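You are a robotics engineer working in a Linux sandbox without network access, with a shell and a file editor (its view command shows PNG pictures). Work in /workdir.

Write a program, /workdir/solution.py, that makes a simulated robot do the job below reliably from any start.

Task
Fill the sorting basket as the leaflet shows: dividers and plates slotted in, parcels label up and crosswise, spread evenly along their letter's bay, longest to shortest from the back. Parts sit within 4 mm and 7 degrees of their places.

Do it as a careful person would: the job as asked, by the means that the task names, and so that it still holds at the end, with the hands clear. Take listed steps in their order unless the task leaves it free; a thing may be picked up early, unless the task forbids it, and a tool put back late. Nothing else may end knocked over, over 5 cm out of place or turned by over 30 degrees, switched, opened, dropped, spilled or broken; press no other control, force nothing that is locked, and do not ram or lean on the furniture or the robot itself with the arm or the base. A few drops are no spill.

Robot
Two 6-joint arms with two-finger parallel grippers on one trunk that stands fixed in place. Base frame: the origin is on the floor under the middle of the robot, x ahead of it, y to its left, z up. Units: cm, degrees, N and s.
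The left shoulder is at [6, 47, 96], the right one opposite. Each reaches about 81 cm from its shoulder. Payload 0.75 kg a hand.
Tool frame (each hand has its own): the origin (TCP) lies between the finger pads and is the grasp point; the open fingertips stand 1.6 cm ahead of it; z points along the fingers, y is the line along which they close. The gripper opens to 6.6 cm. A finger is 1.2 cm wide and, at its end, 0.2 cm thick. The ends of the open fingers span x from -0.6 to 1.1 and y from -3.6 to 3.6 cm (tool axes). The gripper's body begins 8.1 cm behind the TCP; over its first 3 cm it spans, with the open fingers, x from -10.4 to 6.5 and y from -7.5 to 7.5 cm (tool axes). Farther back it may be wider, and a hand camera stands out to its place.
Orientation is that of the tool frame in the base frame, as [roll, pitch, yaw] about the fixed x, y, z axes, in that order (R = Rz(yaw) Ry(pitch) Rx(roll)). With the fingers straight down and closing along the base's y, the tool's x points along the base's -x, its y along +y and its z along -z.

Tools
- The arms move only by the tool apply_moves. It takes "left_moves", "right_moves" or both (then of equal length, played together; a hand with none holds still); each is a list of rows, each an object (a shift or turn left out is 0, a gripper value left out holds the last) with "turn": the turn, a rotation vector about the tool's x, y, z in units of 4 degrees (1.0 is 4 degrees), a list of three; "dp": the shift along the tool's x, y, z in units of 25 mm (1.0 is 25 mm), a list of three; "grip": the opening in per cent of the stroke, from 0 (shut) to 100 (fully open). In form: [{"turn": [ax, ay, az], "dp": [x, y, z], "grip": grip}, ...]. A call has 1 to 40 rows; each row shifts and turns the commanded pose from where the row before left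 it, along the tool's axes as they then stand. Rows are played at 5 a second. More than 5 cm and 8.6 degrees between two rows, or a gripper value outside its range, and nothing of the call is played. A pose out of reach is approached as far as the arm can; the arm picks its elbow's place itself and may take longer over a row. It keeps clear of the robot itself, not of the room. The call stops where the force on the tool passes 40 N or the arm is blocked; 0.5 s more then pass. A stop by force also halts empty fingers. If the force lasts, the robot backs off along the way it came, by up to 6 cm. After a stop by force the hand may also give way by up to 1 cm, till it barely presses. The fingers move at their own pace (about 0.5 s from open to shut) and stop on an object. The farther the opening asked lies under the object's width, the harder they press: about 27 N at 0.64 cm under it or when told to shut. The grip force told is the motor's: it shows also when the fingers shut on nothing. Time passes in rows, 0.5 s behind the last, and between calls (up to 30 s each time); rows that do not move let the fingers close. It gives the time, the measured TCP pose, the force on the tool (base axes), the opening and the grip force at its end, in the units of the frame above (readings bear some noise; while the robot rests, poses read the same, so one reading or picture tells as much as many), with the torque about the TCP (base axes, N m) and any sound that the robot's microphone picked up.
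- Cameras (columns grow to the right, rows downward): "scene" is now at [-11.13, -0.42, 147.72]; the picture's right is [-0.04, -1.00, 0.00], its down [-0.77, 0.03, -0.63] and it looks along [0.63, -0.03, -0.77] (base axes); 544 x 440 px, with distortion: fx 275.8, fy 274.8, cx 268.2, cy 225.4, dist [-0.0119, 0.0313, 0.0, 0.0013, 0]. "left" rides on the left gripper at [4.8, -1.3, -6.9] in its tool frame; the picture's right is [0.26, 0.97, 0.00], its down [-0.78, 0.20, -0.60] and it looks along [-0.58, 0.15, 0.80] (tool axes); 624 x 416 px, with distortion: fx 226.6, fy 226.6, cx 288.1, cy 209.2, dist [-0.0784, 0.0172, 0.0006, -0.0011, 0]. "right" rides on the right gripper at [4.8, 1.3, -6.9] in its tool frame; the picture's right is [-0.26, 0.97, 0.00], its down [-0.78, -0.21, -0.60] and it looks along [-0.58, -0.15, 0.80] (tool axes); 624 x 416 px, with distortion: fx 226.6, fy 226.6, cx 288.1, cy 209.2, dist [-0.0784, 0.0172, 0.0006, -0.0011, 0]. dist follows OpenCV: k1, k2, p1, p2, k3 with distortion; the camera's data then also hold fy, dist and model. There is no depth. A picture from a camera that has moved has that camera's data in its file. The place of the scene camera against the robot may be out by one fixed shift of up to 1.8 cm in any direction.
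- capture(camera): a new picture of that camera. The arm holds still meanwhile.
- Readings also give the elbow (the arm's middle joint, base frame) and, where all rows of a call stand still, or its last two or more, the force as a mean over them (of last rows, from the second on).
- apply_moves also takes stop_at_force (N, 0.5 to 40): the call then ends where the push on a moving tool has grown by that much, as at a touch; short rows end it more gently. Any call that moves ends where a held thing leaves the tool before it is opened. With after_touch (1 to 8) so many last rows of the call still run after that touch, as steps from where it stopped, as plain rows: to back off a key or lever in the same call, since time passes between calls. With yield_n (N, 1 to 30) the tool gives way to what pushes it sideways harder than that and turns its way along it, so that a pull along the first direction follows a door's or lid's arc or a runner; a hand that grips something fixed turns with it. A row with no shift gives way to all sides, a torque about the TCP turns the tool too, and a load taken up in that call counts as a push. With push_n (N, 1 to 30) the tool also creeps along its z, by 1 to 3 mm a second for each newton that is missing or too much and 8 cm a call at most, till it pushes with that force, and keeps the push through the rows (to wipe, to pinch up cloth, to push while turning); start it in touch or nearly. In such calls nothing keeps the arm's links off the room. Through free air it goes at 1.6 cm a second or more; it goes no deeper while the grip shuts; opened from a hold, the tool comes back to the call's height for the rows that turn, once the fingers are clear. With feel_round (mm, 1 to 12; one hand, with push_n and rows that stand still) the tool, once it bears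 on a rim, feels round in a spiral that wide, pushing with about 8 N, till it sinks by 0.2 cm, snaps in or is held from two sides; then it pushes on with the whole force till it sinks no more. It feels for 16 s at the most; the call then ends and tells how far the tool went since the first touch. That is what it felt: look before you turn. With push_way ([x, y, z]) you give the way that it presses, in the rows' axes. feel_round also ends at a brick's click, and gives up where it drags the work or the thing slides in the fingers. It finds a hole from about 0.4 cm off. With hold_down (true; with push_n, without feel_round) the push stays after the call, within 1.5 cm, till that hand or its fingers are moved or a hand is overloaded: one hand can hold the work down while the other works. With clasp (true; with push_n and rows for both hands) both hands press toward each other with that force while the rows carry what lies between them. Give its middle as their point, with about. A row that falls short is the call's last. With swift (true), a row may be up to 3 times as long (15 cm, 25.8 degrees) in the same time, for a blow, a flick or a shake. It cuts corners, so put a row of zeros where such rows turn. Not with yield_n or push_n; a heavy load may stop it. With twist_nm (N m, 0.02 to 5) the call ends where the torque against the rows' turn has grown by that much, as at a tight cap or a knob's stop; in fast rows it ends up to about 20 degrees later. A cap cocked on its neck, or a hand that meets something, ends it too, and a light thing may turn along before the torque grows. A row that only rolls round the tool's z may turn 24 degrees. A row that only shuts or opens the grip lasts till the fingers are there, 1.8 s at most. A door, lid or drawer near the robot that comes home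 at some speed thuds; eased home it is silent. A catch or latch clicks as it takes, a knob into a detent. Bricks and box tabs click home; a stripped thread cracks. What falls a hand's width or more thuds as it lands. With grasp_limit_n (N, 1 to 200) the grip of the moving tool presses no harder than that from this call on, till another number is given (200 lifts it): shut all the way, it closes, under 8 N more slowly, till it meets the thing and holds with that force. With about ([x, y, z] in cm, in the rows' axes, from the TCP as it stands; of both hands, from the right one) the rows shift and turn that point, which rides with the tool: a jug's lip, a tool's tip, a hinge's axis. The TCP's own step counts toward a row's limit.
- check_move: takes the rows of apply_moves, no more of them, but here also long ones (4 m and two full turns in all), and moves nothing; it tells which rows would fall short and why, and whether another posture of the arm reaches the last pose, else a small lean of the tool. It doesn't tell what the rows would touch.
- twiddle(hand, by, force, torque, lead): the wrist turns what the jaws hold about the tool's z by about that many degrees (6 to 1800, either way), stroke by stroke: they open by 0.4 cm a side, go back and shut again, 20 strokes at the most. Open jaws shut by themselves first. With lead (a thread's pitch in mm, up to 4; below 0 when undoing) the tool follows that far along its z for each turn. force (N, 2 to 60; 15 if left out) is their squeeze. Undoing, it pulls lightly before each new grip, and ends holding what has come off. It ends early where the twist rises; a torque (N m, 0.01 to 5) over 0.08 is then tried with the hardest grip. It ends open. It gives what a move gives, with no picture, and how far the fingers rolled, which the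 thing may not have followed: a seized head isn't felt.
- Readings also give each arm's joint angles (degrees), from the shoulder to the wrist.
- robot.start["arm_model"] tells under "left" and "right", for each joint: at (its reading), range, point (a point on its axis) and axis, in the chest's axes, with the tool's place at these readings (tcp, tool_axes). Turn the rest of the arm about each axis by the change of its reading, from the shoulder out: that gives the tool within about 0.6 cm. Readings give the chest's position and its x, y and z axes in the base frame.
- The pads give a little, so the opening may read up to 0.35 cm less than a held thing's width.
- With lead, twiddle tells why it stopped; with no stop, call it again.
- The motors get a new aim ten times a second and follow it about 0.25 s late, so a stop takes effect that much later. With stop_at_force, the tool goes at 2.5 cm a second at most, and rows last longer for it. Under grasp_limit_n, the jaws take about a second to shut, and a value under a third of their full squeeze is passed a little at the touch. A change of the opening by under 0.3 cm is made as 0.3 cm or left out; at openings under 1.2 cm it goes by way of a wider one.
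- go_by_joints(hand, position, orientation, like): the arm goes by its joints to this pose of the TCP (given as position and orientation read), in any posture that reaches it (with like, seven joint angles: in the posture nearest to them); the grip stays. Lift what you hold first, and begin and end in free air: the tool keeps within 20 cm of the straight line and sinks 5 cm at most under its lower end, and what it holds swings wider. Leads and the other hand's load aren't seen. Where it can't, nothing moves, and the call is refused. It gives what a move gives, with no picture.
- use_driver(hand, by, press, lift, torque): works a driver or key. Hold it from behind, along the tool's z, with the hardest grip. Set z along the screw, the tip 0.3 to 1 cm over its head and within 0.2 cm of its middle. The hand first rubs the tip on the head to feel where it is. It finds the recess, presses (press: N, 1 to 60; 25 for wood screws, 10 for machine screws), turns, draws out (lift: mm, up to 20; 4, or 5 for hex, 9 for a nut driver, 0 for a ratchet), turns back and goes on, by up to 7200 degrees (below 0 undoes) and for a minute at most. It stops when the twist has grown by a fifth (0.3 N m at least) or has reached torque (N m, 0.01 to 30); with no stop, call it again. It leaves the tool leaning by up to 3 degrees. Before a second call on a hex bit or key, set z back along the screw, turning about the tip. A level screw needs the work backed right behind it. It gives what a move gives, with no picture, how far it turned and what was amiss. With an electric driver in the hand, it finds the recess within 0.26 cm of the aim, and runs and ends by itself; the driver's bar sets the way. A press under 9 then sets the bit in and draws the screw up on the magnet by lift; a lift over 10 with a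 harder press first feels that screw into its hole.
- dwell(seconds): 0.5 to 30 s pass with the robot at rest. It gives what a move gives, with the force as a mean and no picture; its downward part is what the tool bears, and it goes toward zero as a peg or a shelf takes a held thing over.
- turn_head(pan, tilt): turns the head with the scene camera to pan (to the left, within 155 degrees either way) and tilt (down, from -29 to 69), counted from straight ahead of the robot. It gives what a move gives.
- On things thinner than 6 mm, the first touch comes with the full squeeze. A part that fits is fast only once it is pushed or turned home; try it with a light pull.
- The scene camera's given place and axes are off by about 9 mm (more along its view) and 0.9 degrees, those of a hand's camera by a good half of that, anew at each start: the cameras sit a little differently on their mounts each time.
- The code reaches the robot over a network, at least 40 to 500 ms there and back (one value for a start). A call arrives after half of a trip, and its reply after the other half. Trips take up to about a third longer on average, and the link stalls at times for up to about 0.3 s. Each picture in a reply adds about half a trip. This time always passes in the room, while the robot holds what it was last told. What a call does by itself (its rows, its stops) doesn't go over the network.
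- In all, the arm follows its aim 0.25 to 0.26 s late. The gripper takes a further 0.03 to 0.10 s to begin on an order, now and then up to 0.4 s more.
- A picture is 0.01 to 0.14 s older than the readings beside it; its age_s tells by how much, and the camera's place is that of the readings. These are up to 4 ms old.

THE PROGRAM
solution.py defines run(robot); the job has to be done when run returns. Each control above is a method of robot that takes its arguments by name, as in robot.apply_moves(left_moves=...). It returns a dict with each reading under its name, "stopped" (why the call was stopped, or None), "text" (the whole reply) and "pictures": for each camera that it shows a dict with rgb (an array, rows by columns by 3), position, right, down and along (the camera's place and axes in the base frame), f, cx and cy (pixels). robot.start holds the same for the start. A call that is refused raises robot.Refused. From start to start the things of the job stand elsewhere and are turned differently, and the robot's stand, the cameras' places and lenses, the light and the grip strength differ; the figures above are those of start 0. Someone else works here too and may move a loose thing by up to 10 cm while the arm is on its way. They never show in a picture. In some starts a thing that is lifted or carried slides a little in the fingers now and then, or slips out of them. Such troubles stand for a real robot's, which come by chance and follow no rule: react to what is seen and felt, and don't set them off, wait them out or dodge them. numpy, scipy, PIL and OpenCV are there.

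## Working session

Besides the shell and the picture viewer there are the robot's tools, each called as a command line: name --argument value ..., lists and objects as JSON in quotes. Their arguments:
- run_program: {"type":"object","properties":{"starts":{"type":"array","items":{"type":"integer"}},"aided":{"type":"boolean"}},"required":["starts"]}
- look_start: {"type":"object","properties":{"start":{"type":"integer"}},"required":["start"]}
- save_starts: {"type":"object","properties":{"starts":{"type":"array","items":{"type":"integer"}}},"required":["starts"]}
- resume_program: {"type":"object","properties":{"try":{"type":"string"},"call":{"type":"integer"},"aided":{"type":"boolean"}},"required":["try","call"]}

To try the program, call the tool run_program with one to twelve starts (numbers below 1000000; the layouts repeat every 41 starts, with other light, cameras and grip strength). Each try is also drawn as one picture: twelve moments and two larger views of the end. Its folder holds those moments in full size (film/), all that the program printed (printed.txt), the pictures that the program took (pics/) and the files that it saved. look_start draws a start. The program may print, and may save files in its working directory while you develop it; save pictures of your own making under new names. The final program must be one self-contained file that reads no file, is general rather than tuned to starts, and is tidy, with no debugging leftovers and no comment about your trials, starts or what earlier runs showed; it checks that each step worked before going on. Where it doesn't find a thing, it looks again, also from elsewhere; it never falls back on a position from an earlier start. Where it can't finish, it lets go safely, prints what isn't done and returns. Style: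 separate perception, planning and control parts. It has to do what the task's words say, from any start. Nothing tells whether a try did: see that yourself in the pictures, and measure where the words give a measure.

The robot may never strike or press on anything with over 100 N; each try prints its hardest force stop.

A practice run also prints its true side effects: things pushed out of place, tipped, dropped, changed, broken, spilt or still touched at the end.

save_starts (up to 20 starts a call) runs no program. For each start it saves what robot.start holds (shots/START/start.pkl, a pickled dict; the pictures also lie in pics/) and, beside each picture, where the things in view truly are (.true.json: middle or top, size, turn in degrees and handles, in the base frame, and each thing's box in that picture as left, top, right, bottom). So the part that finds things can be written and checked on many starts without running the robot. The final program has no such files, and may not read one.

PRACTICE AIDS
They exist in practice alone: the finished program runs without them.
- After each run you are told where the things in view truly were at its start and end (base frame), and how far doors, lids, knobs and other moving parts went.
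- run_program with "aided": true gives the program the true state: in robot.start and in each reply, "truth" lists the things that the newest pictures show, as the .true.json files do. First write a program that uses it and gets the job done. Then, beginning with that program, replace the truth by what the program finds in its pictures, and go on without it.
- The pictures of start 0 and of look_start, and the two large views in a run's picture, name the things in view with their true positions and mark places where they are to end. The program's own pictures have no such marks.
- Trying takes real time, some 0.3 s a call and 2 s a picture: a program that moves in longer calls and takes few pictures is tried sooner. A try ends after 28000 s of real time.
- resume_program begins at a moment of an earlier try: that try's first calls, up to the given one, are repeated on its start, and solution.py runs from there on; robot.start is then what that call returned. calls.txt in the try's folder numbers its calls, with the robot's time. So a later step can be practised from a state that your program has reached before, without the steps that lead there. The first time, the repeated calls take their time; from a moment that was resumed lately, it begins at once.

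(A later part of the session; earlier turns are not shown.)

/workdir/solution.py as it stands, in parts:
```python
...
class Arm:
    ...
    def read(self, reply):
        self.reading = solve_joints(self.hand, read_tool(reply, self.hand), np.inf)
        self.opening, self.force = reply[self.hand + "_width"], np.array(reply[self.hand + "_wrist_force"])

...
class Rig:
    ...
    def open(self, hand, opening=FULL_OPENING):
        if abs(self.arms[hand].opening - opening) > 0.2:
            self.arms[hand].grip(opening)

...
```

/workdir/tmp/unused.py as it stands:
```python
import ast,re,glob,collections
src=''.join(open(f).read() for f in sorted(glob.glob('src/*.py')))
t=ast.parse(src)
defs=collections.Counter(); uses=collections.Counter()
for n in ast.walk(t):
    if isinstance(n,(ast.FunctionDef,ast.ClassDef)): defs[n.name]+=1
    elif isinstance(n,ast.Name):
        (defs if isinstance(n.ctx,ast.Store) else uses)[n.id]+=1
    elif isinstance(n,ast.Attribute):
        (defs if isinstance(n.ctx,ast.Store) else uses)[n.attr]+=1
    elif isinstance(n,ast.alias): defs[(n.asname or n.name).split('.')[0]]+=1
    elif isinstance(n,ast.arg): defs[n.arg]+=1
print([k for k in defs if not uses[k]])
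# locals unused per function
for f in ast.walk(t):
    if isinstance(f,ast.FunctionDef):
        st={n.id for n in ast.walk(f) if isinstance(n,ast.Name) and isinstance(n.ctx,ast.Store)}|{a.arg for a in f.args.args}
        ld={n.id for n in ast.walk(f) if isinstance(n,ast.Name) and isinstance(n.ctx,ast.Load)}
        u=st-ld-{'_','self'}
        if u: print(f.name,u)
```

```bash
cd /workdir && cat src/*.py > solution.py && grep -n -E '.{121,}' solution.py; python3 tmp/unused.py; python3 -c "import ast;ast.parse(open('solution.py').read())"; python3 -m pyflakes solution.py 2>&1 | head; grep -n -i -E "start [0-9]|trial|debug|todo:|print\(" solution.py; sed -n 1,40p solution.py
```

```text
['__hash__', '__eq__', '__getitem__', '__post_init__', '_']
_other_ways {'openings'}
python3.13: No module named pyflakes
2920:            print(f"trouble: {mishap}")
3011:            print(reason)
3032:                for part in todo:
3056:        print(f"Not in place: {undone}." if undone else "The basket is filled as the leaflet shows.")
"""Fill the sorting basket as its leaflet shows.

Lengths are in cm and angles in degrees. A pose is a 4 x 4 matrix, and most helpers also take stacks of poses.
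The file has five parts: geometry and models, perception, planning, control, and the job itself.
"""
import collections
import contextlib
import copy
import functools
import itertools
from dataclasses import dataclass, field, replace

import cv2
import numpy as np
from scipy import ndimage
from scipy.optimize import least_squares
from scipy.spatial import cKDTree
from scipy.spatial.transform import Rotation


class Trouble(Exception):
    """A step could not be done as planned."""


# ======================================================================================================================
# Geometry
# ======================================================================================================================

def shift(x=0.0, y=0.0, z=0.0):
    """The pose that only shifts."""
    x, y, z = np.broadcast_arrays(x, y, z)
    out = np.tile(np.eye(4), x.shape + (1, 1))
    out[..., :3, 3] = np.stack([x, y, z], axis=-1)
    return out


def turn(axis, angle):
    """The pose that only turns, about the axis 'x', 'y' or 'z'."""
    angle = np.radians(angle)
    i, j = {"x": (1, 2), "y": (2, 0), "z": (0, 1)}[axis]
```

run_program --starts '[62,67,105,106,110,112]'

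```text
start 62: the program ran to its end; ended at 1286 s after 585 calls; force stops 0; side effects: none; picture: runs/050_start62/film.png
truly, at the start (base frame, cm): basket divider middle [40.0, -40.0, 79.7], turned -90.0 degrees; basket divider middle [40.0, -45.2, 79.7], turned -90.0 degrees; blue letter plate middle [45.0, -31.5, 78.5], turned -90.0 degrees; green letter plate middle [54.0, -31.5, 78.5], turned -90.0 degrees; yellow letter plate middle [49.5, -31.5, 78.5], turned -90.0 degrees; thick parcel middle [44.1, 37.0, 77.8], turned -67.0 degrees; flat parcel middle [35.5, -32.0, 76.7], turned -98.0 degrees; roll parcel middle [26.5, 22.5, 77.0], turned -78.0 degrees; tiny parcel middle [53.0, 22.0, 76.7], turned -100.0 degrees; long parcel middle [26.5, 33.5, 77.3], turned -95.0 degrees; short parcel middle [44.2, 22.8, 77.1], turned -86.0 degrees; slim parcel middle [35.2, 34.5, 76.8], turned -104.0 degrees; wide parcel middle [26.5, -32.0, 77.1], turned -83.0 degrees; square parcel middle [35.3, 23.5, 77.4], turned -94.0 degrees; stubby parcel middle [53.1, 29.4, 77.2], turned -37.0 degrees; leaflet middle [73.5, 30.3, 88.3], turned -81.0 degrees
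truly, at the end (base frame, cm): basket divider middle [41.3, 1.6, 80.1], turned -90.0 degrees; basket divider middle [41.3, -9.6, 80.1], turned -90.0 degrees; blue letter plate middle [56.4, 7.2, 89.8], turned -90.0 degrees; green letter plate middle [56.3, -4.0, 89.8], turned -90.0 degrees; yellow letter plate middle [56.4, -15.1, 89.8], turned -90.0 degrees; thick parcel middle [49.9, 7.1, 78.2], turned -91.0 degrees; flat parcel middle [42.9, 7.1, 77.1], turned -89.0 degrees; roll parcel middle [36.9, 7.1, 77.4], turned -90.0 degrees; tiny parcel middle [31.6, 7.1, 77.1], turned -93.0 degrees; long parcel middle [49.1, -3.9, 77.7], turned -90.0 degrees; short parcel middle [41.1, -4.0, 77.5], turned -89.0 degrees; slim parcel middle [33.2, -4.0, 77.2], turned -90.0 degrees; wide parcel middle [49.2, -15.1, 77.5], turned -90.0 degrees; square parcel middle [41.1, -15.2, 77.8], turned -89.0 degrees; stubby parcel middle [33.1, -15.3, 77.6], turned -89.0 degrees
The basket is filled as the leaflet shows.

start 67: the program ran to its end; ended at 1337 s after 730 calls; force stops 0; side effects: none; picture: runs/050_start67/film.png
truly, at the start (base frame, cm): basket divider middle [50.0, -40.0, 79.7], turned -90.0 degrees; basket divider middle [50.0, -45.2, 79.7], turned -90.0 degrees; blue letter plate middle [55.0, -31.5, 78.5], turned -90.0 degrees; green letter plate middle [64.0, -31.5, 78.5], turned -90.0 degrees; yellow letter plate middle [59.5, -31.5, 78.5], turned -90.0 degrees; thick parcel middle [54.9, 30.7, 77.8], turned 4.0 degrees; flat parcel middle [45.5, -32.0, 76.7], turned -98.0 degrees; roll parcel middle [36.5, 22.5, 77.0], turned -78.0 degrees; tiny parcel middle [60.7, 21.3, 76.7], turned -35.0 degrees; long parcel middle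 [36.5, 33.5, 77.3], turned -95.0 degrees; short parcel middle [44.3, 36.9, 77.1], turned -161.0 degrees; slim parcel middle [45.6, 30.3, 76.8], turned -11.0 degrees; wide parcel middle [36.5, -32.0, 77.1], turned -83.0 degrees; square parcel middle [45.3, 23.5, 77.4], turned -94.0 degrees; sorting basket middle [51.2, -4.0, 82.2], turned -90.0 degrees; parcel kit board middle [50.0, -4.0, 76.9], turned -90.0 degrees
truly, at the end (base frame, cm): basket divider middle [51.1, 1.5, 80.1], turned -90.0 degrees; basket divider middle [51.2, -9.7, 80.1], turned -90.0 degrees; blue letter plate middle [66.3, 7.0, 89.8], turned -90.0 degrees; green letter plate middle [66.2, -4.2, 89.8], turned -90.0 degrees; yellow letter plate middle [66.2, -15.4, 89.8], turned -90.0 degrees; thick parcel middle [60.0, 7.2, 78.2], turned -89.0 degrees; flat parcel middle [52.7, 7.1, 77.1], turned -90.0 degrees; roll parcel middle [46.8, 7.1, 77.4], turned -90.0 degrees; tiny parcel middle [41.7, 7.1, 77.1], turned -91.0 degrees; long parcel middle [59.0, -4.0, 77.7], turned -90.0 degrees; short parcel middle [51.1, -4.0, 77.5], turned -90.0 degrees; slim parcel middle [43.3, -4.0, 77.2], turned -90.0 degrees; wide parcel middle [59.2, -15.2, 77.5], turned -90.0 degrees; square parcel middle [51.0, -15.3, 77.8], turned -90.0 degrees; stubby parcel middle [43.0, -15.4, 77.6], turned -90.0 degrees
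truly, parts that move: right drawer of the table slides from 0 (shut) to 310 (open) mm: 0 at the start, 0 to 0 on the way, 0 at the end; left drawer of the table slides from 0 (shut) to 310 (open) mm: 0 at the start, 0 to 0 on the way, 0 at the end
The basket is filled as the leaflet shows.

start 105: the program ran to its end; ended at 1296 s after 634 calls; force stops 0; side effects: none; picture: runs/050_start105/film.png
truly, at the start (base frame, cm): basket divider middle [50.0, -35.0, 79.7], turned -90.0 degrees; basket divider middle [50.0, -40.2, 79.7], turned -90.0 degrees; blue letter plate middle [55.0, -26.5, 78.5], turned -90.0 degrees; green letter plate middle [64.0, -26.5, 78.5], turned -90.0 degrees; yellow letter plate middle [59.5, -26.5, 78.5], turned -90.0 degrees; thick parcel middle [54.0, 38.5, 77.8], turned -84.0 degrees; flat parcel middle [45.5, -27.0, 76.7], turned -98.0 degrees; roll parcel middle [36.5, 27.5, 77.0], turned -78.0 degrees; tiny parcel middle [61.4, 31.0, 76.7], turned 76.0 degrees; long parcel middle [36.5, 38.5, 77.3], turned -95.0 degrees; short parcel middle [54.2, 27.8, 77.1], turned -86.0 degrees; slim parcel middle [45.2, 39.5, 76.8], turned -104.0 degrees; wide parcel middle [36.5, -27.0, 77.1], turned -83.0 degrees; square parcel middle [45.3, 28.5, 77.4], turned -94.0 degrees; stubby parcel middle [63.2, 39.0, 77.2], turned -75.0 degrees; sorting basket middle [51.2, 1.0, 82.2], turned -90.0 degrees
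truly, at the end (base frame, cm): basket divider middle [51.0, 6.6, 80.1], turned -90.0 degrees; basket divider middle [50.9, -4.6, 80.1], turned -90.0 degrees; blue letter plate middle [66.2, 12.3, 89.8], turned -90.0 degrees; green letter plate middle [66.2, 1.0, 89.8], turned -90.0 degrees; yellow letter plate middle [66.2, -10.2, 89.9], turned -90.0 degrees; thick parcel middle [59.7, 12.3, 78.2], turned -87.0 degrees; flat parcel middle [52.8, 12.1, 77.1], turned -90.0 degrees; roll parcel middle [46.9, 12.0, 77.4], turned -90.0 degrees; tiny parcel middle [41.4, 12.1, 77.1], turned -91.0 degrees; long parcel middle [59.1, 1.2, 77.7], turned -90.0 degrees; short parcel middle [51.0, 1.0, 77.5], turned -90.0 degrees; slim parcel middle [43.2, 0.9, 77.2], turned -90.0 degrees; wide parcel middle [59.1, -10.1, 77.5], turned -89.0 degrees; square parcel middle [51.1, -10.3, 77.8], turned -89.0 degrees; stubby parcel middle [43.0, -10.2, 77.6], turned -89.0 degrees
truly, parts that move: right drawer of the table slides from 0 (shut) to 310 (open) mm: 0 at the start, 0 to 0 on the way, 0 at the end; left drawer of the table slides from 0 (shut) to 310 (open) mm: 0 at the start, 0 to 0 on the way, 0 at the end
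The basket is filled as the leaflet shows.

start 106: the program ran to its end; ended at 1340 s after 700 calls; force stops 0; side effects: none; picture: runs/050_start106/film.png
truly, at the start (base frame, cm): basket divider middle [55.0, -40.0, 79.7], turned -90.0 degrees; basket divider middle [55.0, -45.2, 79.7], turned -90.0 degrees; blue letter plate middle [60.0, -31.5, 78.5], turned -90.0 degrees; green letter plate middle [69.0, -31.5, 78.5], turned -90.0 degrees; yellow letter plate middle [64.5, -31.5, 78.5], turned -90.0 degrees; thick parcel middle [59.0, 33.5, 77.8], turned -84.0 degrees; flat parcel middle [50.5, -32.0, 76.7], turned -98.0 degrees; roll parcel middle [41.5, 22.5, 77.0], turned -78.0 degrees; tiny parcel middle [65.5, 22.6, 76.7], turned 98.0 degrees; long parcel middle [41.5, 33.5, 77.3], turned -95.0 degrees; short parcel middle [58.3, 25.0, 77.1], turned -2.0 degrees; slim parcel middle [51.7, 37.2, 76.8], turned -101.0 degrees; wide parcel middle [41.5, -32.0, 77.1], turned -83.0 degrees; square parcel middle [50.3, 23.5, 77.4], turned -94.0 degrees; stubby parcel middle [68.2, 34.0, 77.2], turned -75.0 degrees
truly, at the end (base frame, cm): basket divider middle [56.2, 1.5, 80.1], turned -90.0 degrees; basket divider middle [56.2, -9.7, 80.1], turned -90.0 degrees; blue letter plate middle [71.3, 7.1, 89.8], turned -90.0 degrees; green letter plate middle [71.2, -4.2, 89.8], turned -90.0 degrees; yellow letter plate middle [71.2, -15.4, 89.8], turned -90.0 degrees; thick parcel middle [64.8, 6.9, 78.2], turned -89.0 degrees; flat parcel middle [57.8, 7.2, 77.1], turned -90.0 degrees; roll parcel middle [51.8, 7.1, 77.4], turned -90.0 degrees; tiny parcel middle [46.5, 7.0, 77.1], turned -92.0 degrees; long parcel middle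 [63.9, -4.1, 77.7], turned -90.0 degrees; short parcel middle [56.2, -4.3, 77.5], turned -90.0 degrees; slim parcel middle [48.3, -4.2, 77.2], turned -90.0 degrees; wide parcel middle [63.9, -15.4, 77.5], turned -89.0 degrees; square parcel middle [56.0, -15.3, 77.8], turned -89.0 degrees; stubby parcel middle [47.9, -15.2, 77.6], turned -88.0 degrees
truly, parts that move: right drawer of the table slides from 0 (shut) to 310 (open) mm: 0 at the start, 0 to 0 on the way, 0 at the end; left drawer of the table slides from 0 (shut) to 310 (open) mm: 0 at the start, 0 to 0 on the way, 0 at the end
trouble: a move was stopped: stopped in row 8 (right hand): the held thing left the tool; the commanded pose is now the measured one
trouble: the fingers missed the square parcel
The basket is filled as the leaflet shows.

start 110: the program ran to its end; ended at 1251 s after 687 calls; force stops 0; side effects: none; picture: runs/050_start110/film.png
truly, at the start (base frame, cm): basket divider middle [45.0, -35.0, 79.7], turned -90.0 degrees; basket divider middle [45.0, -40.2, 79.7], turned -90.0 degrees; blue letter plate middle [50.0, -26.5, 78.5], turned -90.0 degrees; green letter plate middle [59.0, -26.5, 78.5], turned -90.0 degrees; yellow letter plate middle [54.5, -26.5, 78.5], turned -90.0 degrees; thick parcel middle [49.0, 38.5, 77.8], turned -84.0 degrees; flat parcel middle [40.5, -27.0, 76.7], turned -98.0 degrees; roll parcel middle [31.5, 27.5, 77.0], turned -78.0 degrees; tiny parcel middle [58.0, 27.0, 76.7], turned -100.0 degrees; long parcel middle [31.5, 38.5, 77.3], turned -95.0 degrees; short parcel middle [49.2, 27.8, 77.1], turned -86.0 degrees; slim parcel middle [40.2, 39.5, 76.8], turned -104.0 degrees; wide parcel middle [31.5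, -27.0, 77.1], turned -83.0 degrees; square parcel middle [40.3, 28.5, 77.4], turned -94.0 degrees; stubby parcel middle [60.4, 34.6, 77.2], turned -8.0 degrees; sorting basket middle [46.2, 1.0, 82.2], turned -90.0 degrees
truly, at the end (base frame, cm): basket divider middle [46.2, 6.7, 80.1], turned -90.0 degrees; basket divider middle [46.4, -4.4, 80.1], turned -90.0 degrees; blue letter plate middle [61.4, 12.4, 89.8], turned -90.0 degrees; green letter plate middle [61.5, 1.2, 89.8], turned -90.0 degrees; yellow letter plate middle [61.5, -10.0, 89.8], turned -90.0 degrees; thick parcel middle [54.9, 12.3, 78.2], turned -89.0 degrees; flat parcel middle [48.0, 12.4, 77.1], turned -89.0 degrees; roll parcel middle [41.9, 12.3, 77.4], turned -90.0 degrees; tiny parcel middle [36.8, 12.3, 77.1], turned -89.0 degrees; long parcel middle [54.4, 1.1, 77.7], turned -91.0 degrees; short parcel middle [46.4, 1.2, 77.5], turned -90.0 degrees; slim parcel middle [38.5, 1.1, 77.2], turned -90.0 degrees; wide parcel middle [54.5, -9.9, 77.5], turned -89.0 degrees; square parcel middle [46.3, -10.2, 77.8], turned -89.0 degrees; stubby parcel middle [38.3, -10.3, 77.6], turned -90.0 degrees
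truly, parts that move: right drawer of the table slides from 0 (shut) to 310 (open) mm: 0 at the start, 0 to 0 on the way, 0 at the end; left drawer of the table slides from 0 (shut) to 310 (open) mm: 0 at the start, 0 to 0 on the way, 0 at the end
The basket is filled as the leaflet shows.

start 112: the program ran to its end; ended at 1568 s after 894 calls; force stops 0; side effects: none; picture: runs/050_start112/film.png
truly, at the start (base frame, cm): basket divider middle [55.0, -45.0, 79.7], turned -90.0 degrees; basket divider middle [55.0, -50.2, 79.7], turned -90.0 degrees; blue letter plate middle [60.0, -36.5, 78.5], turned -90.0 degrees; green letter plate middle [69.0, -36.5, 78.5], turned -90.0 degrees; yellow letter plate middle [64.5, -36.5, 78.5], turned -90.0 degrees; thick parcel middle [59.3, 30.2, 77.8], turned 88.0 degrees; flat parcel middle [50.5, -37.0, 76.7], turned -98.0 degrees; roll parcel middle [41.5, 17.5, 77.0], turned -78.0 degrees; tiny parcel middle [68.0, 17.0, 76.7], turned -100.0 degrees; long parcel middle [41.5, 28.5, 77.3], turned -95.0 degrees; short parcel middle [59.2, 17.8, 77.1], turned -86.0 degrees; slim parcel middle [50.3, 25.9, 76.8], turned 170.0 degrees; wide parcel middle [41.5, -37.0, 77.1], turned -83.0 degrees; square parcel middle [50.3, 18.5, 77.4], turned -94.0 degrees; stubby parcel middle [68.5, 24.1, 77.2], turned 70.0 degrees; sorting basket middle [56.2, -9.0, 82.2], turned -90.0 degrees
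truly, at the end (base frame, cm): basket divider middle [56.0, -3.4, 80.1], turned -90.0 degrees; basket divider middle [56.1, -14.7, 80.1], turned -90.0 degrees; blue letter plate middle [71.3, 2.1, 89.8], turned -90.0 degrees; green letter plate middle [71.3, -9.1, 89.8], turned -90.0 degrees; yellow letter plate middle [71.3, -20.4, 89.8], turned -90.0 degrees; thick parcel middle [65.0, 2.0, 78.2], turned -89.0 degrees; flat parcel middle [58.0, 2.1, 77.1], turned -90.0 degrees; roll parcel middle [52.0, 2.0, 77.4], turned -90.0 degrees; tiny parcel middle [46.7, 2.1, 77.1], turned -90.0 degrees; long parcel middle [64.1, -9.0, 77.7], turned -90.0 degrees; short parcel middle [56.2, -9.3, 77.5], turned -91.0 degrees; slim parcel middle [48.2, -9.1, 77.2], turned -90.0 degrees; wide parcel middle [64.1, -20.3, 77.5], turned -91.0 degrees; square parcel middle [56.1, -20.3, 77.8], turned -89.0 degrees; stubby parcel middle [48.0, -20.3, 77.6], turned -90.0 degrees
truly, parts that move: right drawer of the table slides from 0 (shut) to 310 (open) mm: 0 at the start, 0 to 0 on the way, 0 at the end; left drawer of the table slides from 0 (shut) to 310 (open) mm: 0 at the start, 0 to 0 on the way, 0 at the end
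The basket is filled as the leaflet shows.
```

```bash
cd /workdir; ls runs/050_start62 runs/050_start62/film; cat runs/050_start106/printed.txt | cut -c1-300
```

```text
runs/050_start62:
calls.txt
film
film.png
pics
printed.txt
solution.py

runs/050_start62/film:
00_0s.png
01_49s.png
02_107s.png
03_140s.png
04_226s.png
05_318s.png
06_450s.png
07_623s.png
08_857s.png
09_1001s.png
10_1168s.png
11_1286s.png
trouble: a move was stopped: stopped in row 8 (right hand): the held thing left the tool; the commanded pose is now the measured one
trouble: the fingers missed the square parcel
The basket is filled as the leaflet shows.
```

View /workdir/runs/050_start110/film.png

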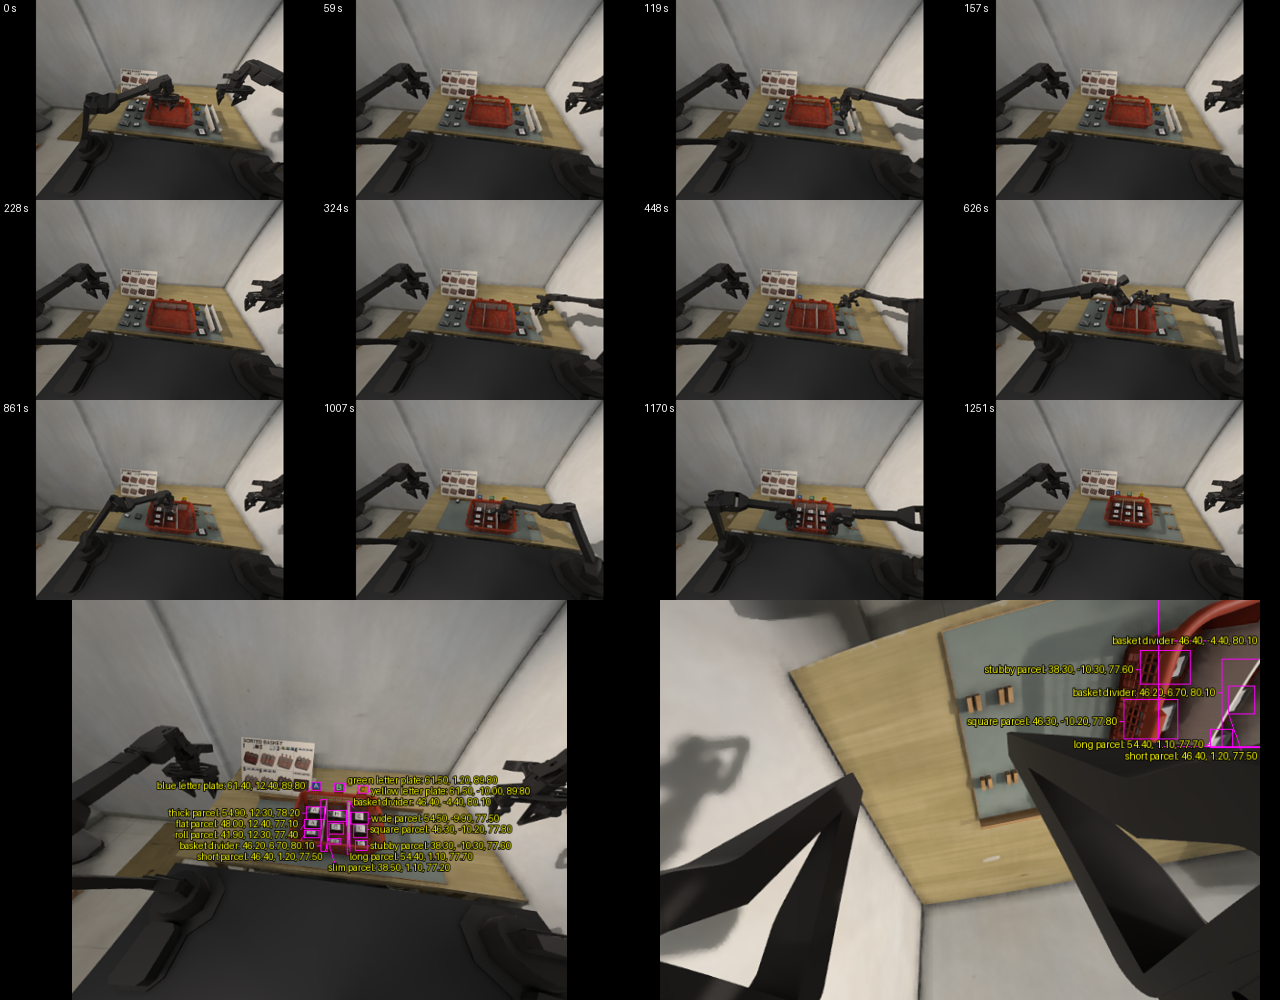

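```bash
cd /workdir && cat > tmp/judge.py <<'EOF'
"""errors of printed end truths: lines 'start bx by  x y yaw *15' in tmp/ends.txt"""
import numpy as np,sys
N='divL divR blue green yellow thick flat roll tiny long short slim wide square stubby'.split()
P=np.array([(0,5.57),(0,-5.57),(15.1,11.17),(15.1,0),(15.1,-11.17),(8.68,11.17),(1.68,11.17),(-4.3,11.17),(-9.48,11.17),(7.9,0),(-.03,0),(-7.9,0),(7.98,-11.17),(-.12,-11.17),(-8.03,-11.17)])
for l in open('tmp/ends.txt'):
    v=l.split()
    if sys.argv[1:] and v[0] not in sys.argv[1:]: continue
    home=np.array(v[1:3],float);T=np.array(v[3:],float).reshape(15,3)
    e=T[:,:2]-home-P;ab=np.linalg.norm(e,axis=1)
    # basket from the slotted parts: dividers give y, plates give x and y
    A=[[0,1,0]]*2+[[1,0,-P[i,1]] for i in (2,3,4)]+[[0,1,15.1]]*3
    s=np.linalg.lstsq(np.array(A,float),np.r_[e[:2,1],e[2:5,0],e[2:5,1]],rcond=None)[0]
    r=np.linalg.norm(e-s[:2]-s[2]*np.c_[-P[:,1],P[:,0]],axis=1)
    print(v[0],'basket %.2f %.2f %.1f'%(s[0],s[1],np.degrees(s[2])),'| in basket %.2f %s'%(r.max(),N[r.argmax()]),'| against home %.2f %s'%(ab.max(),N[ab.argmax()]),'| turn',abs(T[:,2]+90).max())
EOF
cat > tmp/ends.txt <<'EOF'
62 41.2 -4 41.3 1.6 -90 41.3 -9.6 -90 56.4 7.2 -90 56.3 -4.0 -90 56.4 -15.1 -90 49.9 7.1 -91 42.9 7.1 -89 36.9 7.1 -90 31.6 7.1 -93 49.1 -3.9 -90 41.1 -4.0 -89 33.2 -4.0 -90 49.2 -15.1 -90 41.1 -15.2 -89 33.1 -15.3 -89
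67 51.2 -4 51.1 1.5 -90 51.2 -9.7 -90 66.3 7.0 -90 66.2 -4.2 -90 66.2 -15.4 -90 60.0 7.2 -89 52.7 7.1 -90 46.8 7.1 -90 41.7 7.1 -91 59.0 -4.0 -90 51.1 -4.0 -90 43.3 -4.0 -90 59.2 -15.2 -90 51.0 -15.3 -90 43.0 -15.4 -90
105 51.2 1 51.0 6.6 -90 50.9 -4.6 -90 66.2 12.3 -90 66.2 1.0 -90 66.2 -10.2 -90 59.7 12.3 -87 52.8 12.1 -90 46.9 12.0 -90 41.4 12.1 -91 59.1 1.2 -90 51.0 1.0 -90 43.2 0.9 -90 59.1 -10.1 -89 51.1 -10.3 -89 43.0 -10.2 -89
106 56.2 -4 56.2 1.5 -90 56.2 -9.7 -90 71.3 7.1 -90 71.2 -4.2 -90 71.2 -15.4 -90 64.8 6.9 -89 57.8 7.2 -90 51.8 7.1 -90 46.5 7.0 -92 63.9 -4.1 -90 56.2 -4.3 -90 48.3 -4.2 -90 63.9 -15.4 -89 56.0 -15.3 -89 47.9 -15.2 -88
110 46.2 1 46.2 6.7 -90 46.4 -4.4 -90 61.4 12.4 -90 61.5 1.2 -90 61.5 -10.0 -90 54.9 12.3 -89 48.0 12.4 -89 41.9 12.3 -90 36.8 12.3 -89 54.4 1.1 -91 46.4 1.2 -90 38.5 1.1 -90 54.5 -9.9 -89 46.3 -10.2 -89 38.3 -10.3 -90
112 56.2 -9 56.0 -3.4 -90 56.1 -14.7 -90 71.3 2.1 -90 71.3 -9.1 -90 71.3 -20.4 -90 65.0 2.0 -89 58.0 2.1 -90 52.0 2.0 -90 46.7 2.1 -90 64.1 -9.0 -90 56.2 -9.3 -91 48.2 -9.1 -90 64.1 -20.3 -91 56.1 -20.3 -89 48.0 -20.3 -90
EOF
python3 tmp/judge.py
```

```text
62 basket 0.07 0.01 0.1 | in basket 0.20 stubby | against home 0.15 stubby | turn 3.0
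67 basket -0.07 -0.11 -0.3 | in basket 0.23 thick | against home 0.29 stubby | turn 1.0
105 basket -0.10 0.01 0.1 | in basket 0.22 tiny | against home 0.33 tiny | turn 3.0
106 basket -0.07 -0.10 -0.3 | in basket 0.23 tiny | against home 0.36 wide | turn 2.0
110 basket 0.17 0.14 0.2 | in basket 0.26 stubby | against home 0.42 wide | turn 1.0
112 basket -0.00 -0.07 -0.2 | in basket 0.24 divL | against home 0.30 short | turn 1.0
```

run_program --starts '[114,115,116,117,119,121]'

```text
start 114: the program ran to its end; ended at 1781 s after 902 calls; force stops 0; side effects: none; picture: runs/051_start114/film.png
truly, at the start (base frame, cm): basket divider middle [55.0, -35.0, 79.7], turned -90.0 degrees; basket divider middle [55.0, -40.2, 79.7], turned -90.0 degrees; blue letter plate middle [60.0, -26.5, 78.5], turned -90.0 degrees; green letter plate middle [69.0, -26.5, 78.5], turned -90.0 degrees; yellow letter plate middle [64.5, -26.5, 78.5], turned -90.0 degrees; thick parcel middle [59.0, 38.5, 77.8], turned -84.0 degrees; flat parcel middle [50.5, -27.0, 76.7], turned -98.0 degrees; roll parcel middle [41.5, 27.5, 77.0], turned -78.0 degrees; tiny parcel middle [67.0, 26.0, 76.7], turned 6.0 degrees; long parcel middle [41.5, 38.5, 77.3], turned -95.0 degrees; short parcel middle [59.2, 27.8, 77.1], turned -86.0 degrees; slim parcel middle [48.4, 38.9, 76.8], turned -104.0 degrees; wide parcel middle [41.5, -27.0, 77.1], turned -83.0 degrees; square parcel middle [50.3, 28.5, 77.4], turned -94.0 degrees; stubby parcel middle [70.4, 34.9, 77.2], turned -49.0 degrees; sorting basket middle [56.2, 1.0, 82.2], turned -90.0 degrees
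truly, at the end (base frame, cm): basket divider middle [56.2, 6.6, 80.1], turned -90.0 degrees; basket divider middle [56.1, -4.7, 80.1], turned -90.0 degrees; blue letter plate middle [71.3, 12.1, 89.8], turned -90.0 degrees; green letter plate middle [71.2, 0.9, 89.8], turned -90.0 degrees; yellow letter plate middle [71.2, -10.3, 89.8], turned -90.0 degrees; thick parcel middle [64.8, 12.2, 78.2], turned -90.0 degrees; flat parcel middle [57.8, 12.3, 77.1], turned -89.0 degrees; roll parcel middle [51.8, 12.0, 77.4], turned -90.0 degrees; tiny parcel middle [46.6, 12.3, 77.1], turned -90.0 degrees; long parcel middle [64.0, 1.0, 77.7], turned -89.0 degrees; short parcel middle [56.2, 0.8, 77.5], turned -90.0 degrees; slim parcel middle [48.3, 1.0, 77.2], turned -90.0 degrees; wide parcel middle [64.1, -10.2, 77.5], turned -90.0 degrees; square parcel middle [56.0, -10.3, 77.8], turned -90.0 degrees; stubby parcel middle [48.0, -10.1, 77.6], turned -91.0 degrees
truly, parts that move: right drawer of the table slides from 0 (shut) to 310 (open) mm: 0 at the start, 0 to 0 on the way, 0 at the end; left drawer of the table slides from 0 (shut) to 310 (open) mm: 0 at the start, 0 to 0 on the way, 0 at the end
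The basket is filled as the leaflet shows.

start 115: the program ran to its end; ended at 1334 s after 671 calls; force stops 0; side effects: none; picture: runs/051_start115/film.png
truly, at the start (base frame, cm): basket divider middle [45.0, -40.0, 79.7], turned -90.0 degrees; basket divider middle [45.0, -45.2, 79.7], turned -90.0 degrees; blue letter plate middle [50.0, -31.5, 78.5], turned -90.0 degrees; green letter plate middle [59.0, -31.5, 78.5], turned -90.0 degrees; yellow letter plate middle [54.5, -31.5, 78.5], turned -90.0 degrees; thick parcel middle [49.0, 33.5, 77.8], turned -84.0 degrees; flat parcel middle [40.5, -32.0, 76.7], turned -98.0 degrees; roll parcel middle [31.5, 22.5, 77.0], turned -78.0 degrees; tiny parcel middle [57.1, 25.3, 76.7], turned -137.0 degrees; long parcel middle [31.5, 33.5, 77.3], turned -95.0 degrees; short parcel middle [48.7, 24.0, 77.1], turned -1.0 degrees; slim parcel middle [39.8, 37.6, 76.8], turned 97.0 degrees; wide parcel middle [31.5, -32.0, 77.1], turned -83.0 degrees; square parcel middle [40.3, 23.5, 77.4], turned -94.0 degrees; stubby parcel middle [58.2, 34.0, 77.2], turned -75.0 degrees; sorting basket middle [46.2, -4.0, 82.2], turned -90.0 degrees
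truly, at the end (base frame, cm): basket divider middle [46.0, 1.6, 80.1], turned -90.0 degrees; basket divider middle [46.1, -9.7, 80.1], turned -90.0 degrees; blue letter plate middle [61.3, 7.2, 89.8], turned -90.0 degrees; green letter plate middle [61.4, -4.0, 89.8], turned -90.0 degrees; yellow letter plate middle [61.4, -15.2, 89.8], turned -90.0 degrees; thick parcel middle [55.0, 7.1, 78.2], turned -88.0 degrees; flat parcel middle [47.8, 7.2, 77.1], turned -89.0 degrees; roll parcel middle [41.8, 7.2, 77.4], turned -90.0 degrees; tiny parcel middle [36.6, 7.3, 77.1], turned -91.0 degrees; long parcel middle [54.1, -3.9, 77.7], turned -89.0 degrees; short parcel middle [46.4, -4.0, 77.5], turned -91.0 degrees; slim parcel middle [38.3, -4.1, 77.2], turned -92.0 degrees; wide parcel middle [54.3, -15.2, 77.5], turned -89.0 degrees; square parcel middle [46.2, -15.4, 77.8], turned -88.0 degrees; stubby parcel middle [38.3, -15.1, 77.6], turned -89.0 degrees
truly, parts that move: right drawer of the table slides from 0 (shut) to 310 (open) mm: 0 at the start, 0 to 0 on the way, 0 at the end; left drawer of the table slides from 0 (shut) to 310 (open) mm: 0 at the start, 0 to 0 on the way, 0 at the end
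The basket is filled as the leaflet shows.

start 116: the program ran to its end; ended at 1350 s after 719 calls; force stops 0; side effects: none; picture: runs/051_start116/film.png
truly, at the start (base frame, cm): basket divider middle [45.0, -30.0, 79.7], turned -90.0 degrees; basket divider middle [45.0, -35.2, 79.7], turned -90.0 degrees; blue letter plate middle [50.0, -21.5, 78.5], turned -90.0 degrees; green letter plate middle [59.0, -21.5, 78.5], turned -90.0 degrees; yellow letter plate middle [54.5, -21.5, 78.5], turned -90.0 degrees; thick parcel middle [49.0, 43.5, 77.8], turned -84.0 degrees; flat parcel middle [40.5, -22.0, 76.7], turned -98.0 degrees; roll parcel middle [31.5, 32.5, 77.0], turned -78.0 degrees; tiny parcel middle [58.0, 32.0, 76.7], turned -100.0 degrees; long parcel middle [31.5, 43.5, 77.3], turned -95.0 degrees; short parcel middle [49.2, 32.8, 77.1], turned -86.0 degrees; slim parcel middle [42.7, 42.3, 76.8], turned 90.0 degrees; wide parcel middle [31.5, -22.0, 77.1], turned -83.0 degrees; square parcel middle [40.3, 33.5, 77.4], turned -94.0 degrees; stubby parcel middle [58.2, 44.0, 77.2], turned -75.0 degrees; sorting basket middle [46.2, 6.0, 82.2], turned -90.0 degrees
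truly, at the end (base frame, cm): basket divider middle [46.3, 11.6, 80.1], turned -90.0 degrees; basket divider middle [46.4, 0.5, 80.1], turned -90.0 degrees; blue letter plate middle [61.5, 17.4, 89.8], turned -90.0 degrees; green letter plate middle [61.5, 6.2, 89.8], turned -90.0 degrees; yellow letter plate middle [61.6, -5.0, 89.8], turned -90.0 degrees; thick parcel middle [55.0, 17.3, 78.2], turned -88.0 degrees; flat parcel middle [48.1, 17.2, 77.1], turned -90.0 degrees; roll parcel middle [42.1, 17.1, 77.4], turned -89.0 degrees; tiny parcel middle [36.7, 17.3, 77.1], turned -89.0 degrees; long parcel middle [54.3, 6.2, 77.7], turned -89.0 degrees; short parcel middle [46.4, 5.9, 77.5], turned -90.0 degrees; slim parcel middle [38.5, 6.1, 77.2], turned -89.0 degrees; wide parcel middle [54.4, -5.1, 77.5], turned -90.0 degrees; square parcel middle [46.3, -5.2, 77.8], turned -89.0 degrees; stubby parcel middle [38.4, -5.2, 77.6], turned -90.0 degrees
truly, parts that move: right drawer of the table slides from 0 (shut) to 310 (open) mm: 0 at the start, 0 to 0 on the way, 0 at the end; left drawer of the table slides from 0 (shut) to 310 (open) mm: 0 at the start, 0 to 0 on the way, 0 at the end
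The basket is filled as the leaflet shows.

start 117: the program ran to its end; ended at 1522 s after 799 calls; force stops 0; side effects: none; picture: runs/051_start117/film.png
truly, at the start (base frame, cm): basket divider middle [50.0, -45.0, 79.7], turned -90.0 degrees; basket divider middle [50.0, -50.2, 79.7], turned -90.0 degrees; blue letter plate middle [55.0, -36.5, 78.5], turned -90.0 degrees; green letter plate middle [64.0, -36.5, 78.5], turned -90.0 degrees; yellow letter plate middle [59.5, -36.5, 78.5], turned -90.0 degrees; thick parcel middle [54.2, 32.5, 77.8], turned 0.0 degrees; flat parcel middle [45.5, -37.0, 76.7], turned -98.0 degrees; roll parcel middle [36.5, 17.5, 77.0], turned -78.0 degrees; tiny parcel middle [61.9, 22.1, 76.7], turned -154.0 degrees; long parcel middle [36.5, 28.5, 77.3], turned -95.0 degrees; short parcel middle [54.2, 17.8, 77.1], turned -86.0 degrees; slim parcel middle [45.2, 29.5, 76.8], turned -104.0 degrees; wide parcel middle [36.5, -37.0, 77.1], turned -83.0 degrees; square parcel middle [45.3, 18.5, 77.4], turned -94.0 degrees; stubby parcel middle [63.2, 29.0, 77.2], turned -75.0 degrees; sorting basket middle [51.2, -9.0, 82.2], turned -90.0 degrees
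truly, at the end (base frame, cm): basket divider middle [51.0, -3.4, 80.1], turned -90.0 degrees; basket divider middle [51.2, -14.6, 80.1], turned -90.0 degrees; blue letter plate middle [66.1, 2.3, 89.8], turned -90.0 degrees; green letter plate middle [66.2, -8.9, 89.8], turned -90.0 degrees; yellow letter plate middle [66.2, -20.1, 89.8], turned -90.0 degrees; thick parcel middle [59.7, 2.2, 78.2], turned -87.0 degrees; flat parcel middle [52.8, 2.1, 77.1], turned -90.0 degrees; roll parcel middle [46.6, 2.2, 77.4], turned -90.0 degrees; tiny parcel middle [41.5, 2.1, 77.1], turned -92.0 degrees; long parcel middle [59.0, -8.9, 77.7], turned -89.0 degrees; short parcel middle [50.9, -9.0, 77.5], turned -89.0 degrees; slim parcel middle [43.2, -9.1, 77.2], turned -89.0 degrees; wide parcel middle [59.2, -20.1, 77.5], turned -89.0 degrees; square parcel middle [51.0, -20.2, 77.8], turned -89.0 degrees; stubby parcel middle [43.1, -20.3, 77.6], turned -89.0 degrees
truly, parts that move: right drawer of the table slides from 0 (shut) to 310 (open) mm: 0 at the start, 0 to 0 on the way, 0 at the end; left drawer of the table slides from 0 (shut) to 310 (open) mm: 0 at the start, 0 to 0 on the way, 0 at the end
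trouble: the fingers missed the square parcel
trouble: the fingers missed the square parcel
The basket is filled as the leaflet shows.

start 119: the program ran to its end; ended at 1416 s after 722 calls; force stops 0; side effects: none; picture: runs/051_start119/film.png
truly, at the start (base frame, cm): basket divider middle [45.0, -40.0, 79.7], turned -90.0 degrees; basket divider middle [45.0, -45.2, 79.7], turned -90.0 degrees; blue letter plate middle [50.0, -31.5, 78.5], turned -90.0 degrees; green letter plate middle [59.0, -31.5, 78.5], turned -90.0 degrees; yellow letter plate middle [54.5, -31.5, 78.5], turned -90.0 degrees; thick parcel middle [49.0, 33.5, 77.8], turned -84.0 degrees; flat parcel middle [40.5, -32.0, 76.7], turned -98.0 degrees; roll parcel middle [33.5, 22.6, 77.0], turned -66.0 degrees; tiny parcel middle [57.9, 26.6, 76.7], turned 174.0 degrees; long parcel middle [31.5, 33.5, 77.3], turned -95.0 degrees; short parcel middle [50.6, 23.5, 77.1], turned -116.0 degrees; slim parcel middle [40.2, 34.5, 76.8], turned -104.0 degrees; wide parcel middle [31.5, -32.0, 77.1], turned -83.0 degrees; square parcel middle [40.3, 23.5, 77.4], turned -94.0 degrees; stubby parcel middle [58.2, 34.0, 77.2], turned -75.0 degrees; sorting basket middle [46.2, -4.0, 82.2], turned -90.0 degrees
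truly, at the end (base frame, cm): basket divider middle [46.1, 1.6, 80.1], turned -90.0 degrees; basket divider middle [46.3, -9.6, 80.1], turned -90.0 degrees; blue letter plate middle [61.4, 7.2, 89.8], turned -90.0 degrees; green letter plate middle [61.4, -4.0, 89.9], turned -90.0 degrees; yellow letter plate middle [61.4, -15.3, 89.8], turned -90.0 degrees; thick parcel middle [55.0, 7.3, 78.2], turned -87.0 degrees; flat parcel middle [48.0, 7.3, 77.1], turned -91.0 degrees; roll parcel middle [42.1, 7.1, 77.4], turned -90.0 degrees; tiny parcel middle [36.7, 7.2, 77.1], turned -90.0 degrees; long parcel middle [54.3, -4.0, 77.7], turned -89.0 degrees; short parcel middle [46.3, -4.0, 77.5], turned -90.0 degrees; slim parcel middle [38.4, -4.1, 77.2], turned -91.0 degrees; wide parcel middle [54.4, -15.1, 77.5], turned -89.0 degrees; square parcel middle [46.2, -15.3, 77.8], turned -89.0 degrees; stubby parcel middle [38.1, -15.2, 77.6], turned -91.0 degrees
truly, parts that move: right drawer of the table slides from 0 (shut) to 310 (open) mm: 0 at the start, 0 to 0 on the way, 0 at the end; left drawer of the table slides from 0 (shut) to 310 (open) mm: 0 at the start, 0 to 0 on the way, 0 at the end
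trouble: the fingers missed the short parcel
The basket is filled as the leaflet shows.

start 121: the program ran to its end; ended at 1525 s after 788 calls; force stops 0; side effects: none; picture: runs/051_start121/film.png
truly, at the start (base frame, cm): basket divider middle [50.0, -50.0, 79.7], turned -90.0 degrees; basket divider middle [50.0, -55.2, 79.7], turned -90.0 degrees; blue letter plate middle [55.0, -41.5, 78.5], turned -90.0 degrees; green letter plate middle [64.0, -41.5, 78.5], turned -90.0 degrees; yellow letter plate middle [59.5, -41.5, 78.5], turned -90.0 degrees; thick parcel middle [52.0, 24.1, 77.8], turned -24.0 degrees; flat parcel middle [45.5, -42.0, 76.7], turned -98.0 degrees; roll parcel middle [36.5, 12.5, 77.0], turned -78.0 degrees; tiny parcel middle [61.5, 16.8, 76.7], turned -49.0 degrees; long parcel middle [36.5, 23.5, 77.3], turned -95.0 degrees; short parcel middle [51.6, 12.1, 77.1], turned -87.0 degrees; slim parcel middle [43.5, 21.0, 76.8], turned 96.0 degrees; wide parcel middle [36.5, -42.0, 77.1], turned -83.0 degrees; square parcel middle [45.3, 13.5, 77.4], turned -94.0 degrees; stubby parcel middle [63.2, 24.0, 77.2], turned -75.0 degrees; sorting basket middle [51.2, -14.0, 82.2], turned -90.0 degrees
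truly, at the end (base frame, cm): basket divider middle [51.3, -8.4, 80.1], turned -90.0 degrees; basket divider middle [51.2, -19.6, 80.1], turned -90.0 degrees; blue letter plate middle [66.1, -2.7, 89.8], turned -90.0 degrees; green letter plate middle [66.2, -14.0, 89.8], turned -90.0 degrees; yellow letter plate middle [66.3, -25.2, 89.8], turned -90.0 degrees; thick parcel middle [59.6, -2.8, 78.2], turned -88.0 degrees; flat parcel middle [52.7, -3.0, 77.1], turned -90.0 degrees; roll parcel middle [46.7, -2.7, 77.4], turned -90.0 degrees; tiny parcel middle [41.6, -2.8, 77.1], turned -90.0 degrees; long parcel middle [58.9, -13.9, 77.7], turned -88.0 degrees; short parcel middle [51.0, -13.9, 77.5], turned -90.0 degrees; slim parcel middle [43.0, -14.0, 77.2], turned -88.0 degrees; wide parcel middle [59.0, -25.0, 77.5], turned -89.0 degrees; square parcel middle [51.0, -25.1, 77.8], turned -90.0 degrees; stubby parcel middle [43.2, -25.2, 77.6], turned -89.0 degrees
truly, parts that move: right drawer of the table slides from 0 (shut) to 310 (open) mm: 0 at the start, 0 to 0 on the way, 0 at the end; left drawer of the table slides from 0 (shut) to 310 (open) mm: 0 at the start, 0 to 0 on the way, 0 at the end
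The basket is filled as the leaflet shows.
```

```bash
cd /workdir; cat >> tmp/ends.txt <<'EOF'
114 56.2 1 56.2 6.6 -90 56.1 -4.7 -90 71.3 12.1 -90 71.2 0.9 -90 71.2 -10.3 -90 64.8 12.2 -90 57.8 12.3 -89 51.8 12.0 -90 46.6 12.3 -90 64.0 1.0 -89 56.2 0.8 -90 48.3 1.0 -90 64.1 -10.2 -90 56.0 -10.3 -90 48.0 -10.1 -91
115 46.2 -4 46.0 1.6 -90 46.1 -9.7 -90 61.3 7.2 -90 61.4 -4.0 -90 61.4 -15.2 -90 55.0 7.1 -88 47.8 7.2 -89 41.8 7.2 -90 36.6 7.3 -91 54.1 -3.9 -89 46.4 -4.0 -91 38.3 -4.1 -92 54.3 -15.2 -89 46.2 -15.4 -88 38.3 -15.1 -89
116 46.2 6 46.3 11.6 -90 46.4 0.5 -90 61.5 17.4 -90 61.5 6.2 -90 61.6 -5.0 -90 55.0 17.3 -88 48.1 17.2 -90 42.1 17.1 -89 36.7 17.3 -89 54.3 6.2 -89 46.4 5.9 -90 38.5 6.1 -89 54.4 -5.1 -90 46.3 -5.2 -89 38.4 -5.2 -90
117 51.2 -9 51.0 -3.4 -90 51.2 -14.6 -90 66.1 2.3 -90 66.2 -8.9 -90 66.2 -20.1 -90 59.7 2.2 -87 52.8 2.1 -90 46.6 2.2 -90 41.5 2.1 -92 59.0 -8.9 -89 50.9 -9.0 -89 43.2 -9.1 -89 59.2 -20.1 -89 51.0 -20.2 -89 43.1 -20.3 -89
119 46.2 -4 46.1 1.6 -90 46.3 -9.6 -90 61.4 7.2 -90 61.4 -4.0 -90 61.4 -15.3 -90 55.0 7.3 -87 48.0 7.3 -91 42.1 7.1 -90 36.7 7.2 -90 54.3 -4.0 -89 46.3 -4.0 -90 38.4 -4.1 -91 54.4 -15.1 -89 46.2 -15.3 -89 38.1 -15.2 -91
121 51.2 -14 51.3 -8.4 -90 51.2 -19.6 -90 66.1 -2.7 -90 66.2 -14.0 -90 66.3 -25.2 -90 59.6 -2.8 -88 52.7 -3.0 -90 46.7 -2.7 -90 41.6 -2.8 -90 58.9 -13.9 -88 51.0 -13.9 -90 43.0 -14.0 -88 59.0 -25.0 -89 51.0 -25.1 -90 43.2 -25.2 -89
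EOF
python3 tmp/judge.py; cp solution.py solution_049_clean.py; ls runs/051_start117/pics | tail -12; ls runs/051_start117/pics | wc -l
```

```text
62 basket 0.07 0.01 0.1 | in basket 0.20 stubby | against home 0.15 stubby | turn 3.0
67 basket -0.07 -0.11 -0.3 | in basket 0.23 thick | against home 0.29 stubby | turn 1.0
105 basket -0.10 0.01 0.1 | in basket 0.22 tiny | against home 0.33 tiny | turn 3.0
106 basket -0.07 -0.10 -0.3 | in basket 0.23 tiny | against home 0.36 wide | turn 2.0
110 basket 0.17 0.14 0.2 | in basket 0.26 stubby | against home 0.42 wide | turn 1.0
112 basket -0.00 -0.07 -0.2 | in basket 0.24 divL | against home 0.30 short | turn 1.0
114 basket -0.07 -0.04 -0.2 | in basket 0.19 flat | against home 0.20 short | turn 1.0
115 basket 0.07 -0.06 0.2 | in basket 0.26 tiny | against home 0.26 square | turn 2.0
116 basket 0.23 0.07 0.4 | in basket 0.21 tiny | against home 0.34 yellow | turn 2.0
117 basket -0.13 0.01 0.3 | in basket 0.15 flat | against home 0.30 roll | turn 3.0
119 basket 0.10 -0.01 -0.1 | in basket 0.21 divL | against home 0.23 wide | turn 3.0
121 basket -0.10 -0.03 0.3 | in basket 0.24 divL | against home 0.30 slim | turn 2.0
843_right.json
843_right.png
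845_right.json
845_right.png
847_right.json
847_right.png
849_right.json
849_right.png
851_right.json
851_right.png
853_right.json
853_right.png
392
```

```bash
cd /workdir && cat > tmp/endm.py <<'EOF'
import glob,sys,cv2,json,numpy as np
home={l.split()[0]:np.array(l.split()[1:3],float) for l in open('tmp/ends.txt')}
tiles=[]
for d in sorted(sum([glob.glob('runs/%s_start*'%a) for a in sys.argv[1:]],[])):
    im=cv2.imread(sorted(glob.glob(d+'/film/*.png'))[-1]);b,g,r=im.astype(int).transpose(2,0,1)
    m=cv2.morphologyEx(((r>1.7*g)&(r>60)).astype(np.uint8),cv2.MORPH_CLOSE,np.ones((15,15)))
    n,l,s,c=cv2.connectedComponentsWithStats(m);k=1+s[1:,4].argmax();x,y,w,h=s[k,:4];cx,cy=x+w//2,y+h//2-8;q=int(w*.55)
    t=cv2.resize(im[cy-q:cy+q,cx-q:cx+q],(380,380),interpolation=cv2.INTER_CUBIC);cv2.putText(t,d.split('start')[1],(5,25),0,.8,(0,255,255),2);tiles.append(t)
while len(tiles)%4: tiles.append(0*tiles[0])
cv2.imwrite('tmp/m.png',np.vstack([np.hstack(tiles[i:i+4]) for i in range(0,len(tiles),4)]))
EOF
python3 tmp/endm.py 050 051; sed -n 1,5p runs/051_start117/calls.txt | cut -c1-250; grep -n -i "grasp_limit" runs/051_start117/calls.txt | tail -22 | cut -c1-220
```

```text
1 2.1 s apply_moves
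2 4.0 s apply_moves
3 8.3 s apply_moves
4 8.5 s capture
5 17.4 s apply_moves
```

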